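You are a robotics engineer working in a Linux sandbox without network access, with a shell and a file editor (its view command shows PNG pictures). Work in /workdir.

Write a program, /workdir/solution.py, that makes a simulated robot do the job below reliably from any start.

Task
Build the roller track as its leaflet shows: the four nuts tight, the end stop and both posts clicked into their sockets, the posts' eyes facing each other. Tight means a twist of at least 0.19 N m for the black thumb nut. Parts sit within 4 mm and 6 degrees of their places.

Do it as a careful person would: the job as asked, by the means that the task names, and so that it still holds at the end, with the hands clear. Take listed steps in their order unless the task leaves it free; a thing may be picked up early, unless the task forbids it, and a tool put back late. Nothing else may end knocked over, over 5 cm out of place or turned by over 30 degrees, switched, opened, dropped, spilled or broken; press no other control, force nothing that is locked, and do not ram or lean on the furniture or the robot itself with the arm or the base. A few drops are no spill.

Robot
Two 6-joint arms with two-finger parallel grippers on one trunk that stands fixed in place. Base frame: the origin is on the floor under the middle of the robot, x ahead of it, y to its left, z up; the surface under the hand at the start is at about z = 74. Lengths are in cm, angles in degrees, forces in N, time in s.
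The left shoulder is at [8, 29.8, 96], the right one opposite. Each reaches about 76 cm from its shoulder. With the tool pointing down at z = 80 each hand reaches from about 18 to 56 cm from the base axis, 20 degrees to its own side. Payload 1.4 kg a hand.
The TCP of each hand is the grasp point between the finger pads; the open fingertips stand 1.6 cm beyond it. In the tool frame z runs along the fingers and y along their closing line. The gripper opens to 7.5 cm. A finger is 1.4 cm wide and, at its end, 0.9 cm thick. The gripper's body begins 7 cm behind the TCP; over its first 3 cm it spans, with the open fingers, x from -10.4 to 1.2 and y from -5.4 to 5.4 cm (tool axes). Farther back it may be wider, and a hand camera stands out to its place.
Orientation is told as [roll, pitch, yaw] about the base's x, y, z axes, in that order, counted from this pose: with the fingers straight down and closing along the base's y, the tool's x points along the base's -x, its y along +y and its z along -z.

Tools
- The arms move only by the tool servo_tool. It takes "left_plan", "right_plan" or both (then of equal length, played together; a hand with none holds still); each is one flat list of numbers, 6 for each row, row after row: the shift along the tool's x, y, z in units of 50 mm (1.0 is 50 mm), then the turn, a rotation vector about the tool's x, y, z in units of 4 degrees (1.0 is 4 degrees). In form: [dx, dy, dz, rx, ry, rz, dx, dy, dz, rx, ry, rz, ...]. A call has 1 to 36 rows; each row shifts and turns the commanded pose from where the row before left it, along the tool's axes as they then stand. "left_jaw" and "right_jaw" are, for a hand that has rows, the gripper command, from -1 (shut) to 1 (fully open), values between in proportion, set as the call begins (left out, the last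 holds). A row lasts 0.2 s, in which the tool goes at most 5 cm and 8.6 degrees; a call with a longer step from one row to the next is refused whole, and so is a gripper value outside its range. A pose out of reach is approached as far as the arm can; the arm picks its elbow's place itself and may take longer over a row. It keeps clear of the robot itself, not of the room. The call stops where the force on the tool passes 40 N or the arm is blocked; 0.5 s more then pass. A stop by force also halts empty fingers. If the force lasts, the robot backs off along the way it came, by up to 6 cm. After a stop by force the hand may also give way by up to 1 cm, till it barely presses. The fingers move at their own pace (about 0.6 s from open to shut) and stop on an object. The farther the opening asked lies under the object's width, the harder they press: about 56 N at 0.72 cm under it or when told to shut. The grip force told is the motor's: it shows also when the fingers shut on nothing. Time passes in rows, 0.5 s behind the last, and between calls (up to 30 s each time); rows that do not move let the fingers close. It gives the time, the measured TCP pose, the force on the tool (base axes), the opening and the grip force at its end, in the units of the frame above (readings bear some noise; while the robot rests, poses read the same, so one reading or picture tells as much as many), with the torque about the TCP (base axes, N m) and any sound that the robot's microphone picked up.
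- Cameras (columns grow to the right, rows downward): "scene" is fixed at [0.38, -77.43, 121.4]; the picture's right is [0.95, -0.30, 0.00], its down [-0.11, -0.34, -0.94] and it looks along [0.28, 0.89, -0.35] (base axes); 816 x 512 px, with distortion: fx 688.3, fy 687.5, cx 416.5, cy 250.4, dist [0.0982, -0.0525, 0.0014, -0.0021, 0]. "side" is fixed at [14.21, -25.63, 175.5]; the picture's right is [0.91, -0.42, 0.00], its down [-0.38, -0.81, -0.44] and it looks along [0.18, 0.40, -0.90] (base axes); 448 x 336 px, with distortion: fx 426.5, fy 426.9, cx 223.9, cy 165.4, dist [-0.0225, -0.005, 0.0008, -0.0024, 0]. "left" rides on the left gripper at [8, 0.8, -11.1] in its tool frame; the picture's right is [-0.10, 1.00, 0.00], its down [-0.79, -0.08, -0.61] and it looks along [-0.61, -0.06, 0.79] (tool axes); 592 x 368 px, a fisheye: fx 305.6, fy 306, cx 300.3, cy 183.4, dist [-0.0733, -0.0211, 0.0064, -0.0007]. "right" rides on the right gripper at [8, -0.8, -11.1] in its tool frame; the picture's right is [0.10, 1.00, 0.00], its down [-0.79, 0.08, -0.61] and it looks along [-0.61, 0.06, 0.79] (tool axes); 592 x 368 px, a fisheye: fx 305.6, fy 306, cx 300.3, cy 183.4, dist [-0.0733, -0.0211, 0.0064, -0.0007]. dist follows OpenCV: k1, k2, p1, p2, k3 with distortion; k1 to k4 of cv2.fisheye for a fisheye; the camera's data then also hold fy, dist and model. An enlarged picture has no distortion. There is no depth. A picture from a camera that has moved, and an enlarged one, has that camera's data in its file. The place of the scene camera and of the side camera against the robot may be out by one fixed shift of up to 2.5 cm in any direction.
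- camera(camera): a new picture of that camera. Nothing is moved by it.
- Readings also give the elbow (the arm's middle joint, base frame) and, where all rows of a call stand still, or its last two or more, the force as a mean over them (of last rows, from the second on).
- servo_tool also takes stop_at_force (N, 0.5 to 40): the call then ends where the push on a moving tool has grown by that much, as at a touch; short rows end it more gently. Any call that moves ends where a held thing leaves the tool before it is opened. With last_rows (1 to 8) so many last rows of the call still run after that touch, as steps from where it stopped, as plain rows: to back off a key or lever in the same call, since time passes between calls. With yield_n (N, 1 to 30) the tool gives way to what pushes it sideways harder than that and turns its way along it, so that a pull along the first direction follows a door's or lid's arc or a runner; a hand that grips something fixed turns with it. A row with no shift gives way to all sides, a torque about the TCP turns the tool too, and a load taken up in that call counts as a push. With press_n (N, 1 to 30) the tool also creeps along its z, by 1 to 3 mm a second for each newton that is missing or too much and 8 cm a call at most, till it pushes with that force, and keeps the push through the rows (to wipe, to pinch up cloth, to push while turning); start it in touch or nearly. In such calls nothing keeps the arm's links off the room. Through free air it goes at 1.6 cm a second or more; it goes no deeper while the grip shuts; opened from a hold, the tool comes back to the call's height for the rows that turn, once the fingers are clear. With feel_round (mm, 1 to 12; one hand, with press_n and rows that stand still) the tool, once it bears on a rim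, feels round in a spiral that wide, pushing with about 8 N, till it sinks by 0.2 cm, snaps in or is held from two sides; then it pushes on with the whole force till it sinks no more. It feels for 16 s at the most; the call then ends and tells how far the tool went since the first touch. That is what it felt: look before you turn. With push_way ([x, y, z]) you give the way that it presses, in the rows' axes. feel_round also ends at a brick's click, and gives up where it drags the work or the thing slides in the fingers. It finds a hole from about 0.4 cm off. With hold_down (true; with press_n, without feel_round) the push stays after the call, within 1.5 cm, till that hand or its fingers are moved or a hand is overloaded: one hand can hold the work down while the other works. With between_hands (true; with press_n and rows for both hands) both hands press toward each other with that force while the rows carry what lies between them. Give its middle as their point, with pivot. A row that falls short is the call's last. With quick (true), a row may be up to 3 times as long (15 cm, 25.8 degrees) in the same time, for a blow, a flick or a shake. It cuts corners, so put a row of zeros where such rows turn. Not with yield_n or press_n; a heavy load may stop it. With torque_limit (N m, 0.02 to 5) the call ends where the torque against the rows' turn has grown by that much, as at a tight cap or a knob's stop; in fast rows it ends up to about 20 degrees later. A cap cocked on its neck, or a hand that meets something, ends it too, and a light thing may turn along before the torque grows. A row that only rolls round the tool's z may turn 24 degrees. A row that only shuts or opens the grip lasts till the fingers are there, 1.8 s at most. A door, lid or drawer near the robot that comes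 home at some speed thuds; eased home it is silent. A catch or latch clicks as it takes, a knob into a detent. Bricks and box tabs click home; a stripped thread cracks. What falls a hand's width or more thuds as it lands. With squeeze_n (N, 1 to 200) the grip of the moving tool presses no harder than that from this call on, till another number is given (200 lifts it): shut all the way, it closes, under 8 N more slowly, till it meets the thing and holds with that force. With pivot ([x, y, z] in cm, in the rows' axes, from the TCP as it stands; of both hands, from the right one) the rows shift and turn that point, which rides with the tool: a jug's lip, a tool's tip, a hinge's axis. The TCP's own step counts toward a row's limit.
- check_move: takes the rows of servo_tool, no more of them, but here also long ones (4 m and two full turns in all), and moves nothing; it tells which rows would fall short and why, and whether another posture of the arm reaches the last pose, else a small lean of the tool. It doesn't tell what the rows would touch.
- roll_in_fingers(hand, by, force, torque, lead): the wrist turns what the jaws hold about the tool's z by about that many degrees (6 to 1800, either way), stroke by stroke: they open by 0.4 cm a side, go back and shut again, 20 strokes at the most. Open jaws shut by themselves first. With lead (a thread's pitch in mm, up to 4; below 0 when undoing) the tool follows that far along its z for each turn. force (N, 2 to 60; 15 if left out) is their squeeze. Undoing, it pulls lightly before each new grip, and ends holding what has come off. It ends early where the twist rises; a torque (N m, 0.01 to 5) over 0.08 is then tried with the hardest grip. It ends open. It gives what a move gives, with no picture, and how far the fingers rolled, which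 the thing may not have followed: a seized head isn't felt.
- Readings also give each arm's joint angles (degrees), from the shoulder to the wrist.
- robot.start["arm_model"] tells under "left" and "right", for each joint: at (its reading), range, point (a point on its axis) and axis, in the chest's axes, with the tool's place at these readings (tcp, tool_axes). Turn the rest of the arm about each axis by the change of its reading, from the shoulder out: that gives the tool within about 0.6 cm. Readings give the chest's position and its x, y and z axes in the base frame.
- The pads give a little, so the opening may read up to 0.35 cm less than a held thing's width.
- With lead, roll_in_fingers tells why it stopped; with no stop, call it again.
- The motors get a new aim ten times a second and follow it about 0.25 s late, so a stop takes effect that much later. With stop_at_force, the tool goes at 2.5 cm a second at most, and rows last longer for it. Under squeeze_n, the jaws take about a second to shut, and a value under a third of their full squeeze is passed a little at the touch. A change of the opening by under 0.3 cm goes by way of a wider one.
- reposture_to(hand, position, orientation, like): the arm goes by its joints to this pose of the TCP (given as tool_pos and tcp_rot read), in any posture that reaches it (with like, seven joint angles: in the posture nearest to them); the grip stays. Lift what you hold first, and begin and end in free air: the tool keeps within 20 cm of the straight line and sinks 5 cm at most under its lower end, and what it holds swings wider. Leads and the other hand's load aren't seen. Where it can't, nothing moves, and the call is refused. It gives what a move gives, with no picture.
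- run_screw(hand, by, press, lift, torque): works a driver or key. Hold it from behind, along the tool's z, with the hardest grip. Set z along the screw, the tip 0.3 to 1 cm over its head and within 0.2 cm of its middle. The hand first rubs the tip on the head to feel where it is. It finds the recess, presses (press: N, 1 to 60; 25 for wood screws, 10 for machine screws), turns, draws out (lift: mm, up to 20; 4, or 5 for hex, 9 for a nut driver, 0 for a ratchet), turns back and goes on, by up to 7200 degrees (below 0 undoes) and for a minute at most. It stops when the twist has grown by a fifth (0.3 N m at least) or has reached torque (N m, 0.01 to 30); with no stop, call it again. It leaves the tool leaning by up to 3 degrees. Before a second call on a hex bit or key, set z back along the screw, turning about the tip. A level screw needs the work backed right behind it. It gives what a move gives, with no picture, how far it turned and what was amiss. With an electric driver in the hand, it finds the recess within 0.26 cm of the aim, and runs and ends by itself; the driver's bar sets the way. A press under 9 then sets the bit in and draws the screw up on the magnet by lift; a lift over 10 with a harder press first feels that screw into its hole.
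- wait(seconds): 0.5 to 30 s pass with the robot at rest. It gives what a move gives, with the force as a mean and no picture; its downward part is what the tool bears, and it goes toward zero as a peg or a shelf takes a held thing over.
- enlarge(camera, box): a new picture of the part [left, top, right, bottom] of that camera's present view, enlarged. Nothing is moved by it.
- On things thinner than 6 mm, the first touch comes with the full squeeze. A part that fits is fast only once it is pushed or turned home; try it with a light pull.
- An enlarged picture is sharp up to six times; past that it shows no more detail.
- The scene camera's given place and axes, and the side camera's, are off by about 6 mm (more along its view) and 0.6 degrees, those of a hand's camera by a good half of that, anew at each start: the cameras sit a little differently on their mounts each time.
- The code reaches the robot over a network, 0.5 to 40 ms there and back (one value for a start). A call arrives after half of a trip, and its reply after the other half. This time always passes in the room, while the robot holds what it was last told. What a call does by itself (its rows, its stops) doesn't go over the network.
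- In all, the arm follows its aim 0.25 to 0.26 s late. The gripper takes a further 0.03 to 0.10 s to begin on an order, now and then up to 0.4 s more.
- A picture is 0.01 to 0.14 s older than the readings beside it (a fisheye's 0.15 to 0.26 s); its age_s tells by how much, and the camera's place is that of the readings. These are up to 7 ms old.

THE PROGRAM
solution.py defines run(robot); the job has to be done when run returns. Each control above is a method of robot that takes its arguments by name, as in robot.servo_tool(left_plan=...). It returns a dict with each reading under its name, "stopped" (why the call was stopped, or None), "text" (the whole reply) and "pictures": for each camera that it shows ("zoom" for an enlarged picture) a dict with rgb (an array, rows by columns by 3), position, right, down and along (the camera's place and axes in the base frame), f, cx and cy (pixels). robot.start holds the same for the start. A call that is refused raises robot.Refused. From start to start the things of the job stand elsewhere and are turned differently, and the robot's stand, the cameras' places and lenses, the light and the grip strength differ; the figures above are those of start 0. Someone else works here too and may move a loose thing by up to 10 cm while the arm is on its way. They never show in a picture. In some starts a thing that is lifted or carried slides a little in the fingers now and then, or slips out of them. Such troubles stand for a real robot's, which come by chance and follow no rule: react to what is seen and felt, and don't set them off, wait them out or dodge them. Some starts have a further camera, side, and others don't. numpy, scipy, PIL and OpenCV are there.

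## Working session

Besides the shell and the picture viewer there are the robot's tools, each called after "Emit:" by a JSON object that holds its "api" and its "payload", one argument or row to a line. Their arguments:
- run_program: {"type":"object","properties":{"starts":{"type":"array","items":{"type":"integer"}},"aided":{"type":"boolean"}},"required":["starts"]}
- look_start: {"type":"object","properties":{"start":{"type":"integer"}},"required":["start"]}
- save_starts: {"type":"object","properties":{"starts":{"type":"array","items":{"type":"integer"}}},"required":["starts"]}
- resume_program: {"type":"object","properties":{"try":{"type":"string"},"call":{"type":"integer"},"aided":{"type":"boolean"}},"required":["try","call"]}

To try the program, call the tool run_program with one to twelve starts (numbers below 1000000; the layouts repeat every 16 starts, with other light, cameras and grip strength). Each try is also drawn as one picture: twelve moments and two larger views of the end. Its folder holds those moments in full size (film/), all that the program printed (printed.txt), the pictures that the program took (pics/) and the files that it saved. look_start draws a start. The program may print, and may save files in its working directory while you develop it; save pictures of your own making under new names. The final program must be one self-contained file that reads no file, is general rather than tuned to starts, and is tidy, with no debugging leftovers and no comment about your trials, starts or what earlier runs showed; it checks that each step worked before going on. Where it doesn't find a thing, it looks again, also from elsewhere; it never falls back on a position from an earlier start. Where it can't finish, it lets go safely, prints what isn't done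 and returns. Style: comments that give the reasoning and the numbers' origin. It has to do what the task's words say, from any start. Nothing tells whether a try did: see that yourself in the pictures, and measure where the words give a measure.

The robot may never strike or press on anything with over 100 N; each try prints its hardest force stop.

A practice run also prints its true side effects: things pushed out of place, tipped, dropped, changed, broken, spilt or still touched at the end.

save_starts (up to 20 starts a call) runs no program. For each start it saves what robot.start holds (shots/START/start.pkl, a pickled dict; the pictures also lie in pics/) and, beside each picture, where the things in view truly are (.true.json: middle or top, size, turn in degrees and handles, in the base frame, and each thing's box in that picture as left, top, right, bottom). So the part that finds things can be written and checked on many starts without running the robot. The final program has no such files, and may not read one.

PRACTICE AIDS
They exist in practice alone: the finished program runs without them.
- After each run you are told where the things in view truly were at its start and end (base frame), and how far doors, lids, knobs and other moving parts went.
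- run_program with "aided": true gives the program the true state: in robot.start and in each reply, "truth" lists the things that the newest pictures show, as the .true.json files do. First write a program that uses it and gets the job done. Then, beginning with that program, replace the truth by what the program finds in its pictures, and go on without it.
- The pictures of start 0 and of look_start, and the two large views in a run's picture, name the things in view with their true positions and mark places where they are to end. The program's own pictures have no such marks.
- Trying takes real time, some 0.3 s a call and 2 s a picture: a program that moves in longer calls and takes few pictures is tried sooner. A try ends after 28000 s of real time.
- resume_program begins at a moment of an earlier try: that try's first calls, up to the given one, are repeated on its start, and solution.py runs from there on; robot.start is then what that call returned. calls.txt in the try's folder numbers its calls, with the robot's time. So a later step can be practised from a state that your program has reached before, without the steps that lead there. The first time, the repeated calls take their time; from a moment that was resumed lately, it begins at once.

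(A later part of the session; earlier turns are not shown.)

```bash
cd /workdir; cat src/40_arm.py src/50_survey.py
```

```text
# --------------------------------------------------------------------------------------------------------------- arms
# Link lengths and ranges are those of robot.start["arm_model"], with all joints counted from the upright upper arm
# and the hanging hand: swing, shoulder, elbow, wrist pitch, wrist roll, hand turn. The elbow is kept 9 degrees short of
# its stop, because a nearly straight arm falls centimetres short of where it is read to be.

LOWEST, HIGHEST = np.array([-148, -88, -57, -178, -88, -118]), np.array([148, 118, 85, -2, 88, 118])
UPPER_ARM, FOREARM, WRIST = 26.4, (24.5, 0, 6), 7.4
DOWN = Ry(180)
HAND = shift(-4.4, 0, -16.63) @ DOWN
# How far a joint's aim must lead before friction lets it go: some three quarters of what slow to-and-fro moves show,
# since too much lead makes corrections overshoot.
SLACK = np.array([0.03, 0.15, 0.06, 0.35, 0.35, 0.42])
STIFFNESS = np.array([250, 250, 200, 15, 9, 8])  # N m for each radian that a joint trails its aim
LASH = np.array([0.13, 0.04, 0.02, 0.04, 0.07, 0.05])  # how far pictures show each link to trail its motor's reading


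def hand_pose(x, y, z, yaw=0.0, pitch=0.0):
    """Fingers down, the camera behind them as seen along yaw; a negative pitch leans the fingertips forward."""
    return shift(x, y, z) @ Rz(yaw) @ Ry(pitch) @ DOWN


def picture_pose(picture):
    u, _, v = np.linalg.svd(np.c_[picture["right"], picture["down"], picture["along"]])
    M = shift(*picture["position"])
    M[:3, :3] = u @ v
    return M


def chain(q):
    """The tool's pose from the foot of the arm."""
    return (Rz(q[0]) @ shift(2) @ Ry(q[1]) @ shift(z=UPPER_ARM) @ Ry(q[2]) @ shift(*FOREARM)
            @ Ry(q[3]) @ shift(z=-WRIST) @ Rx(q[4]) @ Rz(q[5]) @ HAND)


def joints(M):
    """The inverse of chain, elbow up. Beyond reach the elbow comes out past its stop."""
    E = M @ inv(HAND)
    p = E[:3, 3]
    swing = np.degrees(np.arctan2(p[1], p[0]))
    R = Rz(-swing) @ E
    pitch = np.arctan2(R[0, 2], R[2, 2])
    roll, spin = np.arcsin(np.clip(-R[1, 2], -1, 1)), np.arctan2(R[1, 0], R[1, 1])
    out, up = np.hypot(p[0], p[1]) - 2 + WRIST * np.sin(pitch), p[2] + WRIST * np.cos(pitch)
    a, b = UPPER_ARM, norm(FOREARM)
    cosine = (out ** 2 + up ** 2 - a * a - b * b) / (2 * a * b)
    bend = np.arccos(max(cosine, -1)) if cosine < 1 else 1 - cosine
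    shoulder = np.arctan2(out, up) - np.arctan2(b * np.sin(bend), a + b * np.cos(bend))
    elbow = bend - np.arctan2(FOREARM[0], FOREARM[2])
    return np.r_[swing, np.degrees([shoulder, elbow, pitch - shoulder - elbow, roll, spin])]


class Arm:
    """One arm in true coordinates: offsets turn the motors' readings into the joints' real angles.

    told is the tool's pose as it is read, counted from the told place of the arm's foot; base is the foot's true place.
    """

    def __init__(self, robot, side):
        self.robot, self.side = robot, side
        self.told_base = np.array(robot.start["chest position"]) + (6, 30 if side == "left" else -30, 0)
        self.base, self.offsets, self.errors = self.told_base, np.zeros(6), np.zeros(9)
        picture = robot.start["pictures"].get(side) or robot.camera(camera=side)["pictures"][side]
        self.lens = {key: picture[key] for key in ("f", "fy", "cx", "cy", "dist")}
        self.frame = picture["rgb"].shape[1::-1]
        self.read, self.lash, self.white, self.heard = None, np.zeros(6), None, ""
        self.note(robot.start)
        self.restart()
        self.first = self.q
        self.told_mount = inv(shift(*self.told_base) @ self.told) @ picture_pose(picture)
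        self.mount = self.told_mount
        self.held, self.span, self.fix = None, 0.0, np.eye(4)

    def correct(self, errors):
        """Takes six joint offsets and a small shift. In its first posture the tool's place is read about right."""
        self.goal = self.goal + errors[:6] - self.offsets
        self.errors, self.offsets = errors, errors[:6]
        self.base = self.told_base + (chain(self.first) - chain(self.first + self.offsets))[:3, 3] + errors[6:]

    def forward(self, q):
        return shift(*self.base) @ chain(q)

    def inverse(self, M):
        return joints(shift(*-self.base) @ M)

    def margin(self, M):
        """Degrees to the nearest joint stop, of the readings or of an elbow that reaches M from the told foot."""
        read = self.inverse(M) - self.offsets
        least = np.minimum(read - LOWEST, HIGHEST - read).min()
        return least if least < 0 or read[2] > 0 else min(least, joints(shift(*-self.told_base) @ M)[2] - LOWEST[2])

    def note(self, reply):
        self.told = shift(*(reply[self.side + "_tool_pos"] - self.told_base))
        self.told[:3, :3] = Rotation.from_euler("xyz", reply[self.side + "_tcp_rot"], degrees=True).as_matrix()
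        self.told = self.told @ DOWN
        before, self.read = self.read, joints(self.told)
        if before is not None:
            self.lash = np.clip(self.lash + before - self.read, -LASH, LASH)
        self.width, self.force = reply[self.side + "_width"], np.array(reply[self.side + "_ft_force"])
        self.torque = np.array(reply[self.side + "_torque"])
        self.reply, self.heard = reply, self.heard + str(reply.get("heard", ""))

    @property
    def q(self):
        return self.read + self.lash + self.offsets

    @property
    def pose(self):
        return self.forward(self.q)

    def restart(self):
        """After a stop the robot takes up its aim from where the arm stands."""
        self.aim, self.goal, self.slack, self.bias = self.told, self.q, -self.lash, np.zeros(6)

    def rebase(self):
        """Takes the aim anew from the readings after a move through free air, when each joint trails by its slack.

        Rows are steps from the robot's aim, so a degree of error in it grows to half a cm within 30 cm.
        """
        self.goal, self.bias = self.q, np.zeros(6)
        self.aim = chain(self.goal - self.offsets + self.slack)

    def play(self, path, rest=3, width=None, **options):
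        """Runs through joint angles, one row each, and tells whether it got to the end."""
        rows = []
        for q in path:
            self.slack = np.clip(self.slack + 6 * (q - self.goal), -SLACK - LASH, SLACK + LASH)
            self.goal = q
            aim = chain(q - self.offsets + self.slack + self.bias)
            x = twist(inv(self.aim) @ aim)
            parts = int(max(norm(x[:3]) / 4.8, norm(x[3:]) / 8.3)) + 1  # a row takes 5 cm and 8.6 degrees at most
            for M in [self.aim @ step(x * (i + 1) / parts) for i in range(parts)]:
                rows.append(twist(inv(self.aim) @ M) / (5, 5, 5, 4, 4, 4))
                self.aim = M
        rows += [np.zeros(6)] * rest
        if width is not None:
            options[self.side + "_jaw"] = float(np.clip(width / 3.75 - 1, -1, 1))
        for i in range(0, len(rows), 36):
            self.note(self.robot.servo_tool(**{self.side + "_plan": np.ravel(rows[i:i + 36]).tolist()}, **options))
            if self.reply["stopped"] or "as far as the arm can" in self.reply["text"]:
                self.restart()
            if self.held and ("left the tool" in self.reply["text"] or self.width < self.span - 0.45):
                raise Astray("the %s slipped out of the fingers" % self.held.kind)
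            if self.reply["stopped"] or "as far as the arm can" in self.reply["text"]:
                return False
        return True

    def line(self, A, B, pace=1.0):
        """Joint angles along a straight line, in steps of pace cm or three times as many degrees."""
        x = twist(inv(A) @ B)
        n = int(max(norm(x[:3]), norm(x[3:]) / 3) / pace) + 1
        return [self.inverse(A @ step(x * (i + 1) / n)) for i in range(n)]

    def slide(self, M, pace=1.0, **options):
        if self.margin(M) < -12:
            raise Trouble("a move is out of reach")
        return self.play(self.line(self.forward(self.goal), M, pace), **options)

    def jaws(self, width, rest=4, **options):
        self.play([], rest, width, **options)

    def bodies(self, M, width):
        return gripper(M, width, SOLID_FINGERS) + [(CAMERA, M)]

    def raised(self, q, floor):
        """The posture near q in which hand and load are above floor(points); at long reach it draws in and leans."""
        for _ in range(12):
            M = self.forward(q)
            P = [apply(W, solid.corners) for solid, W in self.bodies(M, 6)]
            P = np.vstack(P + ([apply(M @ self.held.local, self.held.solid.bounds)] if self.held else []))
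            lack = np.max(floor(P) - P[:, 2])
            if lack < 0.05:
                break
            M = shift(z=min(lack, 3)) @ M
            inward = shift(*apply(Rz(q[0]), (-0.3, 0, 0)))
            for _ in range(20):
                if self.inverse(M)[2] > min(q[2], LOWEST[2] + 10):
                    break
                M = inward @ M
            q = self.inverse(M)
            q[3] = min(q[3], HIGHEST[3] + self.offsets[3] - 3)
        return q

    def travel(self, M, floor, rest=4, **options):
        """Goes up, across above floor, and down to M."""
        start, end = self.goal, self.inverse(M)
        if self.margin(M) < -12:
            raise Trouble("a place is out of reach")
        a, b = self.raised(start, floor), self.raised(end, floor)
        way = [start] + self.line(self.forward(start), self.forward(a), 2)
        way += [self.raised(a + (b - a) * t, floor) for t in np.linspace(0, 1, 13)[1:]]
        way = np.array(way + self.line(self.forward(b), M, 2))
        moves = np.array([twist(inv(self.forward(p)) @ self.forward(q)) for p, q in zip(way, way[1:])])
        rows = np.r_[0, np.cumsum(np.maximum(norm(moves[:, :3]) / 3.5, norm(moves[:, 3:]) / 7.5) + 1e-6)]
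        n = int(rows[-1]) + 3  # easing in and out takes a row at each end
        speed = np.minimum(np.minimum(np.arange(n) + 1, n - np.arange(n)), 3)
        at = np.cumsum(speed) / speed.sum() * rows[-1]
        self.bias = np.zeros(6)
        if not self.play(np.array([np.interp(at, rows, joint) for joint in way.T]).T, rest, **options):
            raise Trouble("the arm was stopped on its way: %s" % (self.reply["stopped"] or "out of reach"))
        LOG("   miss", self.goal - self.q)
        self.rebase()

    def back_off(self, distance=4.0):
        """Draws the hand back along its fingers."""
        self.slide(self.pose @ shift(z=-distance), 1.5)
        self.rebase()

    def jacobian(self, q, point):
        """How far a point of the tool frame goes for each degree of each joint, one row for a joint."""
        return np.array([apply(self.forward(q + 0.1 * e), point) - apply(self.forward(q), point) for e in np.eye(6)]) / 0.1

    def bear(self, M, point, forces):
        """Stays at M while a point of the tool frame bears on something with these forces, one row each.

        Aiming lower would not do: the wrist is so soft that it would tilt, and push sideways by up to half as much.
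        """
        q = self.inverse(M)
        lead = np.degrees(np.degrees(np.array(forces) @ self.jacobian(q, point).T / 100) / STIFFNESS)
        return self.play(q + lead)

    def nudge(self, M, point, sharp, above=0.0, **options):
        """One step from where the arm is read to be, to bring a point of the tool frame above its place under M.

        Friction makes small moves of the wrist uncertain. So wrist joints that are within sharp degrees are aimed at
        the middle of the band in which it holds them, and the stiff first three joints make up for them.
        """
        now, q, place = self.q, self.inverse(M), apply(M, point) + (0, 0, above)
        q[3:] = np.where(abs(q - now)[3:] < sharp, now[3:], q[3:])
        for _ in range(2):
            J = self.jacobian(q, point)[:3]
            q[:3] += np.linalg.solve(J @ J.T + 1e-4 * np.eye(3), J @ (place - apply(self.forward(q), point)))
        miss = self.goal - now
        crept = (self.slack == 0) & (abs(miss) > 0.12)  # so its aim has wandered to the edge of the band
        self.bias = np.clip(self.bias + miss + crept * np.sign(miss) * SLACK, -1.5, 1.5)
        self.goal, self.slack = now, np.zeros(6)
        return self.play([q], **options)

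    def settle(self, M, point, within, sharp, above=0.0, tries=4):
        for _ in range(tries):
            off = apply(self.pose, point) - apply(M, point) - (0, 0, above)
            if norm(off) < within and abs(self.inverse(M) - self.q)[3:].max() < 1.5 * sharp:
                break
            self.nudge(M, point, sharp, above)

    def zoom(self, u, v, half):
        """An undistorted picture of the square about the direction (u, v, 1) of the hand camera."""
        lens = self.lens
        ends = np.array([[[u - half, v], [u + half, v]]], float)
        K = np.array([[lens["f"], 0, lens["cx"]], [0, lens["fy"], lens["cy"]], [0, 0, 1]], float)
        x, y = cv2.fisheye.distortPoints(ends, K, np.array(lens["dist"][:4], float))[0].T
        middle = np.clip(y.mean(), 6, self.frame[1] - 6)  # a flat box is filled out to a square, even past the frame
        frame = [max(x[0], 0), middle - 5, min(x[1], self.frame[0]), middle + 5]
        return View(self, self.robot.enlarge(camera=self.side, box=[int(round(b)) for b in frame])["pictures"]["zoom"])

    def look(self, points, spare=1.0):
        """A picture of these points, and of spare cm round them."""
        P = apply(inv(self.pose @ self.mount), points)
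        depth = np.maximum(P[:, 2:], 4)
        low, high = ((P[:, :2] - spare) / depth).min(0), ((P[:, :2] + spare) / depth).max(0)
        low, high = np.clip(low, (-1, -1.4), (0.6, 0)), np.clip(high, (-0.6, -1), (1, 0.35))  # the palm hides v > 0.35
        middle = np.maximum((low + high) / 2, (-1, -0.64))
        return self.zoom(*middle, np.clip(np.r_[middle - low, high - middle].max(), 0.14, 0.85))


# -------------------------------------------------------------------------------------------------------- calibration

LANDMARKS = ("bed", "full tray", "full rack")
LOOSE = {"rail": 2, "stop": 1, "sender": 1, "nut": 4, "reflector": 1}
POSTS = ("reflector", "sender")
STANDING = ("stop",) + POSTS


def sight(kind, view, guess=None):
    """Where a big thing stands before the camera: (kind, view, pose in the camera's frame, covariance), or None."""
    guesses = [guess] if guess is not None else candidates(kind, [view], lambda P: P[:, 0] < 72, 2, spread=0.5)
    fits = [Fit([Thing(kind, M)], [view], (2, 2, 2, 4, 4, 4), (1.5, 1, 0.6, 0.3, 0.15, 0.08)) for M in guesses]
    fit = max(fits, key=lambda f: f.score, default=None)
    if fit is None or fit.score < 0.58 or fit.count < 200:
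        return None
    # Besides the fit's own error, play and flex put the hand some 0.08 cm and 0.15 degrees off in each posture.
    tool = inv(fit.pose) @ view.tool
    J = np.array([twist(tool @ step(e) @ inv(tool)) for e in np.diag(np.repeat([0.08, 0.15], 3))]).T
    return kind, view, inv(view.pose) @ fit.pose, 4 * np.linalg.inv(fit.information + 1e-3 * np.eye(6)) + J @ J.T


def calibrate(arms, sightings):
    """Sets each arm's joint offsets so that the landmarks stand level and still. Returns their poses."""
    kinds = sorted({kind for kind, _, _, _ in sightings})
    roots = [np.linalg.cholesky(np.linalg.inv(cover)).T for _, _, _, cover in sightings]
    begun = {kind: view.pose @ N for kind, view, N, _ in sightings}
    doubt = np.array([0.3, 0.6, 0.9, 4, 1.5, 3.5, 0.15, 0.15, 0.2])  # the wrist has most of the error that the task tells of

    def unpack(x):
        arms[0].correct(x[:9].copy())
        arms[1].correct(x[9:18].copy())
        return {kind: shift(a, b, TABLE) @ Rz(c) for kind, (a, b, c) in zip(kinds, x[18:].reshape(-1, 3))}

    def errors(x):
        places = unpack(x)
        out = [x[:18] / np.tile(doubt, 2)]
        for (kind, view, N, _), root in zip(sightings, roots):
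            D = inv(view.pose @ N) @ places[kind]
            out.append(root @ twist(D @ Rz(180) if D[0, 0] < 0 and LOOKS[kind][0] == 180 else D))
        return np.concatenate(out)

    x = np.concatenate([arm.errors for arm in arms] + [[*begun[kind][:2, 3], heading(begun[kind])] for kind in kinds])
    result = least_squares(errors, least_squares(errors, x, max_nfev=4).x, loss="cauchy", f_scale=3, max_nfev=8)
    places = unpack(result.x)
    LOG("calib", *[a.errors for a in arms], "res", norm(result.fun[18:].reshape(-1, 6)).round(1))
    return places


# -------------------------------------------------------------------------------------------------------------- scene

class Scene:
    """The two arms and what is known of the table."""

    def __init__(self, robot):
        self.arms = [Arm(robot, side) for side in ("left", "right")]
        self.things, self.views, self.sightings, self.places = [], [], [], {}
        self.bed = self.leaflet = self.area = None
        self.missed, self.stuck = [], []  # the tool's poses in grasps that failed; parts that cannot be moved aside

    def others(self, *left_out):
        return [thing for thing in self.things if thing not in left_out]

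    def floor(self, P):
        """The height to travel at: 3 cm over the posts, the tallest parts, and as far from the leaflet and the panel."""
        height = np.where(P[:, 0] < 19, 15.5, 12.4)  # the stand's slab ends at x = 16.4, 13.5 cm over the table
        for thing in self.things:
            if thing.kind in ("leaflet", "panel"):
                x, y, _ = apply(inv(thing.pose), P).T
                over = np.minimum((x + 5.5) * np.sqrt(3), 30) * (abs(y - 13.7) < 25)
                height = np.maximum(height, over if thing.kind == "leaflet" else 16 * (x > -19) * (y > -1))
        return TABLE + height

    def park(self, arm):
        """Draws an arm in to its own side, out of the other's way, and turns its camera on the bed."""
        side = np.sign(arm.base[1])
        q = np.array([30 * side, -2, 8, -14, 0, 0.0])
        if self.bed:
            def astray(wrist):  # the bed should show above the fingertips, with the wrist bent no more than that needs
                way = unit(apply(inv(arm.forward(np.r_[q[:3], wrist]) @ arm.mount), self.bed.middle))
                return np.r_[way - (0, -0.3, 0.95), (wrist - q[3:]) / (200, 200, 600)]
            q[3:] = least_squares(astray, (-15, 0, -60 * side), bounds=((-50, -50, -105), (-12, 50, 105))).x
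        if abs(q - arm.q).max() > 8:
            arm.travel(arm.forward(q), self.floor, width=0.5)

    def go(self, arm, M, **options):
        self.park(self.arms[arm is self.arms[0]])
        arm.travel(M, self.floor, **options)

    def overlook(self, arm, place, yaw=0.0, height=22.0):
        """Takes the camera as nearly over a place as the arm allows, seen along yaw from the arm's foot."""
        swing = np.degrees(np.arctan2(*(place - arm.base)[1::-1]))
        for back in range(40):
            M = shift(place[0], place[1], TABLE + height) @ Rz(swing) @ shift(-back) @ Ry(-min(back, 16)) @ Rz(yaw)
            M = M @ shift(3) @ DOWN
            if arm.margin(M) > 8:
                return self.go(arm, M, width=7.5)
        raise Trouble("no arm's posture looks at a place")

    def note_landmarks(self, view):
        self.views.append(view)
        for kind in LANDMARKS:
            guess = self.places.get(kind)
            if guess is None or shown(view, SOLIDS[kind], guess) > 0.4:
                seen = guess is not None and sight(kind, view, guess) or sight(kind, view)
                self.sightings += [seen] if seen else []
        if self.sightings and self.sightings[-1][1] is view:
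            self.places = calibrate(self.arms, self.sightings)

    def check_camera(self, arm):
        """Finds how the camera sits, from the fingers; if the background hides their edges it waits for another."""
        if arm.mount is arm.told_mount:
            views = []
            for width in (1.0, 6.0):
                arm.jaws(width)
                views.append(arm.zoom(0, 0.05, 0.4))
            mount = find_mount(arm, views)
            arm.mount = arm.mount if mount is None else mount

    def survey(self):
        """Each hand looks over its half of the table, and from two sides at a landmark to tell its joints apart."""
        for arm in self.arms:
            side = np.sign(arm.base[1])
            for x, y, pitch in ((37, 10, -5), (45, 12, -18), (49, 34, -18), (37, 34, -5)):
                self.go(arm, hand_pose(x, y * side, 98, 0, pitch), width=7.5)
                view = arm.zoom(0, -0.52, 0.85)
                self.check_camera(arm)
                self.note_landmarks(view)
            arm.white = np.median([view.white for view in self.views[-4:]], 0)
            if self.places:
                near = min(self.places.values(), key=lambda M: norm(M[:3, 3] - arm.base - (25, 0, 0)))[:3, 3]
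                for yaw in (-75, 75):
                    self.overlook(arm, near, yaw)
                    self.note_landmarks(arm.look(near + box(pair(12), pair(12), (0, 4)), 0))
        for arm, y in itertools.product(self.arms, (22, 0, 48)):
            if len(self.places) < len(LANDMARKS):
                self.overlook(arm, np.array([45, y * np.sign(arm.base[1]), TABLE]))
                self.note_landmarks(arm.zoom(0, -0.52, 0.85))
        if len(self.places) < len(LANDMARKS):
            raise Trouble("not found: " + ", ".join(kind for kind in LANDMARKS if kind not in self.places))
        self.bed, tray, rack = (Thing(kind.split()[-1], self.places[kind]) for kind in LANDMARKS)
        self.things = [self.bed, tray, rack, Thing("stand", np.eye(4))] + [Thing("plate", M, rack) for M in IN_RACK]
        self.things += [Thing("roller", M, tray) for M in IN_TRAY]
        fits = [Fit([Thing("leaflet", M)], self.views, (1, 1, 0.3, 0.3, 2, 3), (1.5, 1, 0.5, 0.25), self.things)
                for M in candidates("leaflet", self.views, lambda P: P[:, 0] > 45, 3, Rz(-40), 0.4)]
        best = max(fits, key=lambda fit: fit.score, default=None)
        if best and best.score > 0.35:
            self.leaflet = Thing("leaflet", level(best.pose))
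            self.things.append(self.leaflet)
        LOG("leaflet", [round(f.score, 2) for f in fits])
        for kind, count in LOOSE.items():
            self.things += self.gather(kind, count)
        self.mark_off(self.unexplained())
        self.views, self.sightings = [], []

    def vacant(self, P, others, gap=0.5):
        """Which places on the table are before the leaflet and clear of the other things."""
        free = np.full(len(P), True)
        if self.leaflet:
            x, y, _ = apply(inv(self.leaflet.pose), P).T
            free = (x < -2) & (x > -55) & (abs(y - 13.7) < 45)  # the bench is 50 cm deep there, the kit's share 70 wide
        for thing in others:
            sides = ConvexHull(apply(thing.pose, thing.solid.corners)[:, :2]).equations
            free &= (P[:, :2] @ sides[:, :2].T + sides[:, 2]).max(1) > gap
        return free

    def gather(self, kind, count, likely=(), fallen=False):
        """Finds the things of a kind; likely are poses to try first. A doubtful one is looked at from close by.

        While some are missing it looks from more places, and is a little less choosy each time.
        """
        more = [(x, y, yaw) for yaw in (0, 60) for x, y in itertools.product((52, 30), (-8, 18, -30, 42))]
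        found, rejected, least = [], [], least_score(kind) + 0.02
        while True:
            known, guesses = self.things + found, list(likely)
            for rest in RESTS[kind] if fallen else RESTS[kind][:1]:
                guesses += candidates(kind, self.views, lambda P: self.vacant(P, known + [t for _, t in rejected]),
                                      count + 5, rest, 0.15)
                for lift in (1, 2) if fallen and kind in PAINT else ():  # on top of something
                    guesses += candidates(kind, self.views, lambda P: self.vacant(P, [t for t in known if t.kind == kind]),
                                          2, shift(z=lift) @ rest, 0.15)
            ranked = sorted((vouch(kind, self.views, M, known) for M in guesses), key=lambda scored: -scored[0])
            LOG(kind, [(round(float(s), 2), M[:3, 3].round(1)) for s, M in ranked[:count + 2]])
            for score, M in ranked:
                thing = Thing(kind, M)
                if len(found) < count and score > least / 2 and self.apart(thing, found):
                    if score < least or kind in POSTS:
                        score, thing.local = self.look_closer(kind, M)
                    if score < least:
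                        rejected.append((score, thing))
                    else:
                        found.append(thing)
            for score, thing in sorted(rejected, key=lambda scored: -scored[0]):
                if len(found) < count and score >= least and self.apart(thing, found):
                    found.append(thing)
            if len(found) == count:
                for post in found if kind in POSTS else ():
                    post.local = eye_forward(post, self.views, self.things)
                return found
            if not more:
                raise Trouble("not found: " + kind)
            least *= 0.92
            for x, y, yaw in (more.pop(0), more.pop(0)):
                self.views.append(self.close_view(np.array([[x, y, TABLE]]), yaw, 15))

    def apart(self, thing, found):
        """Whether a thing is not one that is known already."""
        same = [t for t in self.things + found if t.kind == thing.kind and abs(t.middle[2] - thing.middle[2]) < 3]
        return self.vacant(thing.middle[None], same)[0]

    def look_closer(self, kind, guess):
        """Scores a candidate afresh in a close view, in which it may lie a centimetre from where it was expected."""
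        thing = Thing(kind, guess)
        self.views.append(self.close_view(thing.bounds))
        rest = shift(*-thing.middle[:2], -TABLE) @ guess
        poses = [guess] + candidates(kind, self.views[-1:], lambda P: norm((P - thing.middle)[:, :2]) < 2.5, 1, rest)
        turns = (0, 90, 180, 270) if kind in POSTS else (0,)
        found = [vouch(kind, self.views[-1:], M @ Rz(a), self.things) for M in poses for a in turns]
        LOG("  close", np.array([s for s, _ in found]))
        return max(found, key=first)

    def close_view(self, points, yaw=0.0, spare=3.0):
        arm = min(self.arms, key=lambda a: norm(points.mean(0) - a.base))
        self.overlook(arm, points.mean(0), yaw, 17)
        return arm.look(points, spare)

    def unexplained(self):
        """Points over the table that no view shows against bare table, and that no known thing explains."""
        P = box(np.arange(14, 80, 0.5), np.arange(-48, 56, 0.5), [TABLE + 1.5])
        for view in self.views:
            at, seen = lookup(view, apply(inv(view.pose), P))
            P = P[~seen | (view.colour("pale")[at] < 128)]
        return P[self.vacant(P, self.things, 1.0)]

    def mark_off(self, points):
        """Notes the kit's share of the bench, which is all that is known to be firm and free, and what is beside it.

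        The neighbours' leaflets stand in line with the kit's own. Their coloured boxes show among the points; the
        grey panel does not, but it keeps 8 cm behind the tape that the kit's left end nearly touches.
        """
        frame = self.leaflet.pose if self.leaflet else shift(75, 0, TABLE)
        P = np.vstack([apply(inv(frame), thing.bounds) for thing in self.things if thing.kind not in ("stand", "leaflet")])
        (front, right, _), (back, left, _) = P.min(0), P.max(0)
        self.area = Thing("area", frame, solid=Solid([box((front + 1.5, back + 1.5), (right - 1.5, left + 1.5), (0, 1))]))
        self.things += [Thing("panel", frame @ shift(y=left + 6)), Thing("leaflet", frame @ shift(2, right - 40))]
        corner, mask = np.array([front + 4, right - 15]), np.zeros((100, 180), np.uint8)
        cells = np.round((apply(inv(frame), points)[:, :2] - corner) / 0.5).astype(int)
        mask[tuple(cells[((cells >= 0) & (cells < mask.shape)).all(1)].T)] = 1
        for operation in (cv2.MORPH_CLOSE, cv2.MORPH_OPEN):  # closes the gaps of lettering, then drops specks and lines
            mask = cv2.morphologyEx(mask, operation, np.ones((5, 5), np.uint8))
        for y, x, wide, long, _ in cv2.connectedComponentsWithStats(mask)[2][1:] * 0.5:
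            solid = Solid([box((x - 0.5, x + long), (y - 0.5, y + wide), (0, 2.5)) + (*corner, 0)])
            if not right < solid.middle[1] < left:
                self.things.append(Thing("box", frame, solid=solid))
```

```bash
cd /workdir; cat src/60_plan.py
```

```text
# ----------------------------------------------------------------------------------------------------------- planning

class Part:
    """How a kind of part is handled.

    widths gives, for each turn of the fingers' closing line from its y, how wide it is there. The TCP goes at height
    and at one of the offsets along the fingers' breadth. They may come askew by one of rolls and swivels, for the part
    to right itself as they shut. It fits its seat in each of turns. At clear above the seat it is a centimetre over all
    that is built; it meets the seat at entry above it, and finds its way in when it is no more than play aside.
    """

    def __init__(self, widths, height, turns, clear, entry, play, offsets=(), rolls=(), swivels=()):
        self.widths, self.height, self.turns = widths, height, turns
        self.clear, self.entry, self.play = clear, entry, play
        self.offsets, self.rolls, self.swivels = ([0] + [a * s for a in sizes for s in SIGNS]
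                                                  for sizes in (offsets, rolls, swivels))


PARTS = {  # in the leaflet's order
    "plate": Part({0: 0.6}, 3.9, (0, 180), 7.8, 4.6, 0.2, (1.8, 5.4), (5, 10, 15)),
    "roller": Part({90: 2.0}, 0.7, (0, 180), 3.9, 2.05, 0.2, (1,), (5, 10, 15, 20)),
    "rail": Part({0: 1.6}, 1.8, (0, 180), 3.6, 2.2, 0.12, (3, 6, 9.5), (4, 8, 12)),
    "nut": Part(dict.fromkeys(range(0, 180, 20), 2.4), 1.95, range(0, 360, 20), 2.6, 1.0, 0.18, (), (6, 12)),
    "stop": Part({90: 0.96, 0: 4.4}, 7.0, (0, 180), 8.2, 0.8, 0.13, (), (5, 10), (15, 30, 45)),
    "reflector": Part({0: 1.94, 90: 1.94}, 7.9, (0,), 7.0, 0.8, 0.13, (), (5,), (15, 30)),
}
PARTS["sender"] = PARTS["reflector"]
SEATS = {
    "plate": [shift(0, GAUGE * s, BED_TOP) for s in SIGNS],
    "roller": [shift(PITCH * i, 0, 4.4) for i in range(-2, 3)],
    "rail": [shift(0, GAUGE * s, PILLAR_TOP) for s in SIGNS],
    "nut": [shift(STUD_X * sx, GAUGE * sy, RAIL_TOP) for sx in SIGNS for sy in SIGNS],
    "stop": [shift(STUD_X, 0, BED_TOP)],
    "reflector": [shift(0, SOCKET_Y, BED_TOP) @ Rz(180)],
    "sender": [shift(0, -SOCKET_Y, BED_TOP)],
}
FLAT = ("rail", "nut")  # these are gripped with the fingertips nearly on the table


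def clearance(bodies, things, least):
    """The narrowest gap between any of the (solid, pose) bodies and any of the things, up to least."""
    corners = np.array([apply(M, solid.bounds) for solid, M in bodies])
    for thing in things:
        back, (low, high) = inv(thing.pose), thing.solid.bounds[[0, -1]]
        C = apply(back, corners)
        for k in np.flatnonzero(((C.max(1) > low - least) & (C.min(1) < high + least)).all(1)):
            solid, N = bodies[k][0], back @ bodies[k][1]
            for a, P in ((thing.solid, apply(N, solid.points)), (solid, apply(inv(N), thing.solid.points))):
                P = P[((P > a.bounds[0] - least) & (P < a.bounds[-1] + least)).all(1)]
                least = min(least, a.gap(P).min()) if len(P) else least
            if least < 0:
                return least
    return least


class Grasp:
    """pick is the tool's pose on the part as the fingers come, hold its pose once they have righted the part.

    Costs here and below are rough ranks of risk; a plan under 2 is an easy one.
    """

    def __init__(self, kind, yaw, offset, pitch, roll, swivel, last):
        part, flat, steep = PARTS[kind], kind in FLAT, abs(pitch) > 45
        self.width, lean = part.widths[yaw % 180], np.abs(np.sin(np.radians([pitch, roll])))
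        # A leaning fingertip must be higher by what its corner dips. A steep one ends at the part's axis, so that it
        # also serves for a toppled part. A post's head reaches out toward its eye.
        tip = TIP * flat + (TIP - 0.1) * steep
        height = part.height + flat * (0.6 * lean[0] - TIP) - 0.8 * steep
        at = shift(y=0.2 * (kind in POSTS)) @ Rz(yaw) @ shift(offset, 0, height)
        hand = Ry(pitch) @ shift(z=tip) @ DOWN
        slot = shift(z=(0.7 - part.height) * (kind == "plate"))  # a plate can only tilt about the rack's slot
        self.pick = shift(z=flat * lean[1] * (self.width / 2 + 0.6)) @ at @ Rz(swivel) @ slot @ Rx(roll) @ inv(slot) @ hand
        self.hold, self.roll, self.swivel = at @ hand, roll, swivel
        self.opening = self.width + (0.7 if kind == "roller" else 1.4 if flat else 2) + abs(swivel) / 20
        self.opening += abs(roll) / 12 * (kind == "plate")
        self.cost = (roll / {"roller": 25}.get(kind, 7)) ** 2 + (swivel / 25) ** 2
        self.cost += abs(pitch) / 50 + abs(offset) / 30 + steep + (self.width > 3)
        if last:  # a leaning or off-centre hold makes a part harder to aim
            self.cost += (pitch / 30) ** 2 + (offset / 6) ** 2


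def hover(M):
    """The pose back along the fingers from which a part is first looked at, with the fingertips over all parts."""
    return M @ shift(z=min(M[2, 3] - TABLE - 12.5, -5) / -M[2, 2])


@functools.lru_cache(None)
def grasps(kind, last):
    """All grasps, cheapest first; last tells that the part goes into its seat with them."""
    part, pitches = PARTS[kind], (0, -6, -12, -18, -26, -34, -42, 6, 12, 18, 24, 30) + (-50, -58, -66, 48, 56) * (kind in STANDING)
    ways = [(yaw + half, offset, pitch, roll, swivel) for (yaw, width), half, offset, pitch, roll, swivel in itertools.product(
        part.widths.items(), (0, 180), part.offsets, pitches, part.rolls, part.swivels) if width < 3 or not (roll or swivel)]
    return sorted((Grasp(kind, *way, last) for way in ways), key=lambda grasp: grasp.cost)


class Plan:
    """An arm takes a thing with a grasp to a goal: its seat in the bed's frame or, without one, a spot on the table.

    With no grasp it hooks the thing, the tool at hook in the thing's frame, and drags it there. bodies is the room
    that all this takes.
    """

    def __init__(self, cost, thing, arm, grasp, goal, bodies=(), hook=None):
        self.cost, self.thing, self.arm, self.grasp, self.goal = cost, thing, arm, grasp, goal
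        self.bodies, self.hook, self.seat, self.grip = list(bodies), hook, None, None


CLEARING = 3.5  # the cost of first moving a small part out of the way


def tightness(bodies, things):
    """A cost for the gap to things of one sort, by its share of a comfortable one. Loose things are less well known."""
    need, extra = (0.8, 0) if things[0].holder or things[0].kind not in LOOSE else (1.5, things[0].kind in STANDING)
    share = (clearance(bodies, things, need + extra) - extra) / need
    return 4 * (1 - share) ** 2 if share > 0.12 else np.inf


def approach(arm, M, width, depth):
    """The hand's bodies on the last depth cm of its way to M."""
    return [body for back in (0, 2, 5, 8) if back <= depth for body in arm.bodies(M @ shift(z=-back), width)]


class Planner(Scene):
    def strain(self, arm, *poses):
        """A cost for coming near a joint's stop, where there is little room to correct."""
        margin = np.inf
        for M in poses:
            margin = min(margin, arm.margin(M))
            if margin < 2:
                return np.inf
        return max(14 - margin, 0) / 10

    def crowding(self, bodies, thing):
        """A cost for the nearness of the table and of the other things to these bodies."""
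        # The fingers may touch the table, whose height is known to some 0.4 cm.
        if any(apply(M, solid.corners)[:, 2].min() < TABLE + (1 if solid in (PALM, CAMERA) else -0.4) for solid, M in bodies):
            return np.inf
        others = self.others(thing)
        loose = [t for t in others if not t.holder and t.kind in LOOSE]
        firm = [Thing("teeth", t.pose) if (t.kind, thing.kind) == ("tray", "rail") else t for t in others if t not in loose]
        cost = tightness(bodies, firm)  # a rail may lie on the tray's floor
        for t in loose if cost < np.inf else ():
            cost += min(tightness(bodies, [t]), np.inf if t.kind == "rail" or t in self.stuck else CLEARING)
        return cost

    def reaching(self, arm, thing, grasp):
        M = thing.pose @ grasp.pick
        return approach(arm, M, grasp.opening, 8) + [(thing.solid, M @ inv(grasp.hold))] * bool(grasp.swivel)

    def room(self, arm, thing, grasp):
        """A cost for what is in the way of a grasp or hides the thing just before it, and for its having failed."""
        M = thing.pose @ grasp.pick
        if thing.kind == "plate" and thing.holder:
            # Tilted away from the rack's middle, a plate wedges in its slot and takes the rack along.
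            if (thing.local @ grasp.pick @ inv(grasp.hold))[1, 2] * np.sign(thing.local[1, 3]) > 0.1:
                return np.inf
        cost = self.crowding(self.reaching(arm, thing, grasp), thing)
        if cost < np.inf and not thing.holder:
            P, eye = apply(thing.pose, thing.solid.points[::3]), (M @ shift(z=-2) @ arm.mount)[:3, 3]
            hidden = [other.solid.hides(apply(inv(other.pose), P), apply(inv(other.pose), eye), 0.3)
                      for other in self.others(thing) if norm(other.middle - eye) < 15 + other.solid.radius]
            share = np.any(hidden, 0).mean() if hidden else 0
            cost += 3 * share / (1.4 - share)
        return cost + 2 * sum(norm(twist(inv(F) @ M) / (1.5, 1.5, 1.5, 10, 10, 10)) < 1 for F in self.missed)

    def best_goal(self, arm, thing, hold, width, goals, bound):
        """The cheapest of the (cost, pose) goals, which come in the order of their costs, for a part that is held so."""
        part, ranked, best = PARTS[thing.kind], [], (np.inf, None)
        for cost, goal in goals:
            if cost >= bound or len(ranked) >= 25:
                break
            cost += self.strain(arm, goal @ hold, shift(z=part.clear) @ goal @ hold)
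            ranked += [(cost, goal)] if cost < bound else []
        for cost, goal in sorted(ranked, key=first):
            if cost < min(best[0], bound):
                best = min(best, (cost + self.crowding(approach(arm, goal @ hold, width + 0.7, 2), thing), goal), key=first)
        return best

    def cheapest(self, thing, goals, last, bound=25.0):
        """The cheapest plan under a bound that takes a thing to one of the goals, or only lifts it; None if none does."""
        best, known, pose, least = None, {}, thing.pose, goals[0] if goals else (0, None)
        for grasp, arm in itertools.product(grasps(thing.kind, last), self.arms):
            if grasp.cost + least[0] >= bound:
                break
            key = arm.side, grasp.hold.tobytes()
            cost = grasp.cost + known.get(key, least)[0]
            if cost < bound:
                own = grasp.cost + self.strain(arm, pose @ grasp.pick, hover(pose @ grasp.pick))
                if goals and own + least[0] < bound and key not in known:
                    known[key] = self.best_goal(arm, thing, grasp.hold, grasp.width, goals, bound)
                cost = own + known.get(key, least)[0]
            if cost < bound:
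                cost += self.room(arm, thing, grasp)
            if cost < bound:
                best, bound = Plan(cost, thing, arm, grasp, known.get(key, least)[1]), cost - 0.3
        if best and goals:
            best.bodies = self.reaching(best.arm, thing, best.grasp)
            best.bodies += approach(best.arm, best.goal @ best.grasp.hold, best.grasp.width + 0.7, 2)
        return best

    def seatings(self, kind, seat):
        """The poses in which a part fills its seat, with their costs."""
        rolls = (0, -8, 8, -16, 16) if kind == "roller" else (0,)
        return [(abs(roll) / 40, self.bed.pose @ seat @ Rz(a) @ Ry(roll)) for roll in rolls for a in PARTS[kind].turns]

    def spots(self, thing, seat, shunned=()):
        """Free poses on the table clear of some bodies, with the cost of going on to the seat, cheapest first."""
        holds, goals = [], self.seatings(thing.kind, seat)
        for grasp, arm in itertools.product(grasps(thing.kind, True), self.arms):
            bound = min([cost for cost, _, _ in holds] + [8]) + 0.7
            if not grasp.roll and not grasp.swivel and grasp.cost < bound:
                holds.append((grasp.cost + self.best_goal(arm, thing, grasp.hold, grasp.width, goals, bound)[0], arm, grasp))
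        holds = sorted(holds, key=first)[:4]
        corner, cell, rest = np.array([20.0, -36.0]), 0.5, RESTS[thing.kind][0]
        cells = box(*(np.arange(a, a + 80, cell) for a in corner), [TABLE])
        free = self.vacant(cells, self.others(thing), 0) & ~self.vacant(cells, [self.area], 0)
        for solid, M in shunned:
            if apply(M, solid.corners)[:, 2].min() < TABLE + thing.solid.bounds[-1, 2] + 2.5:
                free &= self.vacant(cells, [Thing("body", M, solid=solid)], 1)
        gaps = cv2.distanceTransform(np.pad(free.reshape(160, 160)[1:-1, 1:-1], 1).astype(np.uint8), cv2.DIST_L2, 5) * cell
        cells, found = cells.reshape(160, 160, 3)[:96:3, ::3].reshape(-1, 3), []
        for angle in range(0, 360, 360 if thing.kind == "nut" else 15):
            P = (cells[:, None, :2] + apply(Rz(angle), thing.solid.points)[:, :2] - corner) / cell
            gap = gaps[tuple(np.moveaxis(np.round(P).astype(int).clip(0, 159), -1, 0))].min(1)
            found += [(max(5 - gap[k], 0) / 2 + norm(cells[k] - thing.middle) / 100, shift(*cells[k]) @ Rz(angle) @ rest)
                      for k in np.flatnonzero(gap > 1.4)[::3 if thing.kind in STANDING else 1]]
        for tray, x, angle in itertools.product(self.things, (0, -2, 2), (0, 180)):
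            if (tray.kind, thing.kind) == ("tray", "rail"):  # its floor is bare by then, and its ends are open
                M = tray.pose @ shift(x, 0, 0.45) @ Rz(angle)
                found.append((abs(x) / 10 + 2 * self.crowding([(thing.solid, M)], thing), M))
        return sorted(((cost + min([6] + [c + self.strain(arm, hover(M @ grasp.pick), M @ grasp.pick) for c, arm, grasp in holds]), M)
                       for cost, M in sorted(found, key=first)[:1200] if cost < np.inf), key=first)

    def plan(self, things, seat, relays):
        """The best way to fill a seat with one of the things: at once or, if that is hard, by way of a free spot.

        Each relay so far makes another less welcome. A roller would not lie still on the table, nor a plate stand.
        """
        best, kind = None, things[0].kind
        for thing in things:
            if not best or best.cost > 2:
                best = self.cheapest(thing, self.seatings(kind, seat), True, best.cost - 1 if best else 25) or best
        if best:
            best.seat = inv(self.bed.pose) @ best.goal
        for thing in things:
            if not best or best.seat is not None and best.cost > 3 + 2 * relays and kind in LOOSE:
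                spots = self.spots(thing, seat)
                best = spots and self.cheapest(thing, spots, False, best.cost - 0.5 - relays if best else 25) or best
        if kind == "rail" and (not best or best.cost > 5):
            best = self.raking(min(things, key=lambda rail: rail.middle[0]), seat, best.cost if best else 30) or best
        return best

    def next_move(self, things, seat, relays):
        """The plan for a seat or, if small parts are in its way, the one that stands the first of them aside."""
        plan, shunned, seen = self.plan(things, seat, relays), [], []
        while plan:
            seen.append(plan.thing)
            blockers = [t for t in self.others(plan.thing) if not t.holder and t.kind in LOOSE
                        and tightness(plan.bodies, [t]) > CLEARING]
            if not blockers:
                return plan
            thing, shunned = blockers[0], shunned + plan.bodies
            spots = thing not in seen and self.spots(thing, SEATS[thing.kind][0], shunned)
            plan = spots and self.cheapest(thing, spots, False)
            if not plan:
                self.stuck.append(thing)
                return self.next_move(things, seat, relays)
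        raise Trouble("no grasp brings a %s to its seat" % things[0].kind)

    def hooks(self, rail, places):
        """The tool's poses in a rail's frame that put the shut fingers to one of the places, cheapest first.

        A place is a cost and a frame on the rail's side, with its y pointing out of it. The fingertips go 0.2 cm over
        the table and 0.6 cm off the side.
        """
        found = []
        for arm, (cost, place), lean, spin in itertools.product(self.arms, places, (10, 18, 26, 34, 42, 48), range(-110, 111, 22)):
            A = rail.pose @ place
            swing = np.degrees(np.arctan2(*(apply(A, (0, 1.5, 0)) - arm.base)[1::-1]))
            M = Rz(swing - heading(A)) @ Ry(-lean) @ Rz(spin) @ DOWN
            P = np.vstack([apply(M, finger.points) for finger in SOLID_FINGERS])
            P = P[P[:, 2] < P[:, 2].min() + 1.1]
            M = A @ shift(-P[:, 0].mean(), 0.6 - P[:, 1].min(), 0.2 - P[:, 2].min()) @ M
            found.append((cost + (lean / 35) ** 2 + self.strain(arm, M, hover(M)), arm, inv(rail.pose) @ M))
        return sorted((hook for hook in found if hook[0] < np.inf), key=first)

    def drags(self, rail):
        """The ways to drag a rail: hooks, and the poses that it goes through, the last one first.

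        It bears on its ends, so pulled from behind it turns about the end that is farther from the fingers.
        """
        start, behind = rail.pose, np.sign(rail.pose[0, 1])
        for end in SIGNS:
            hooks = self.hooks(rail, [(3 / x, shift(end * x, 0.8 * behind) @ Rz(90 - 90 * behind)) for x in (9, 6, 3)])
            for angle in (12, 18, 25, 33, 42):
                yield hooks, [start @ shift(-11.5 * end) @ Rz(-behind * end * a) @ shift(11.5 * end) for a in np.arange(angle, 2, -4.0)]
            hooks = self.hooks(rail, [(2, shift(11.82 * end) @ Rz(-90 * end))])
            for way in (8, 13):
                yield hooks, [start @ shift(-end * way)]

    def raking(self, rail, seat, bound):
        """The cheapest plan under a bound that drags a far rail nearer, counting what it takes to go on from there."""
        best, start = None, rail.pose
        relay = 0.5 + min([cost for cost, _ in self.spots(rail, seat)] + [6])
        for hooks, poses in self.drags(rail):
            swept, goal = [(rail.solid, M) for M in poses], poses[0]
            base = self.crowding(swept, rail) if hooks else np.inf
            if base < bound and base + hooks[0][0] < bound:
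                rail.local, spare = goal, min(bound - base - hooks[0][0], 12)
                direct = self.cheapest(rail, self.seatings("rail", seat), True, spare)
                lift = self.cheapest(rail, None, False, (direct.cost if direct else spare) - relay)
                rail.local = start
                base += lift.cost + relay if lift else direct.cost if direct else 15 + (goal - start)[0, 3] / 2
            for cost, arm, hook in hooks:
                if base + cost >= bound:
                    break
                M, pull = start @ hook, apply(goal, hook[:3, 3]) - apply(start, hook[:3, 3])
                bodies = approach(arm, M, 0, 5) + [b for t in (1, 2, 3) for b in arm.bodies(shift(*pull * t / 3) @ M, 0)]
                cost += base + self.strain(arm, shift(*pull) @ M) + self.crowding(bodies, rail)
                if cost < bound:
                    best, bound = Plan(cost, rail, arm, None, goal, bodies + swept, hook), cost - 0.3
        return best

    def stroke(self, nut, near):
        """The arm and its poses, in the bed's frame, for a long clockwise turn of a nut; the arm near is preferred.

        A hand that leans keeps its wrist nearer to the nut's axis, so it can turn a nut farther away.
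        """
        best, at = (0, None, None), shift(*nut.local[:2, 3], RAIL_TOP + 0.2)
        for arm, pitch in itertools.product(self.arms, (0, -6, -12, -18, -24)):
            hold, run = Grasp("nut", 0, 0, pitch, 0, 0, True).hold, []
            swing = np.degrees(np.arctan2(*(nut.middle - arm.base)[1::-1])) - heading(self.bed.pose)
            for yaw in range(120, -121, -8):
                M = self.bed.pose @ at @ Rz(swing + yaw) @ hold
                free = self.strain(arm, M, M @ shift(z=-3)) < 1 and self.crowding(arm.bodies(M, 3.6), nut) < CLEARING
                run = run + [at @ Rz(swing + yaw) @ hold] if free else []
                best = max(best, (min(len(run), 24) * (1 + pitch / 60) * (1 + (arm is near)), arm, run[-24:]), key=first)
        if best[0] < 3:
            raise Trouble("no arm can turn a nut there")
        return best[1:]
```

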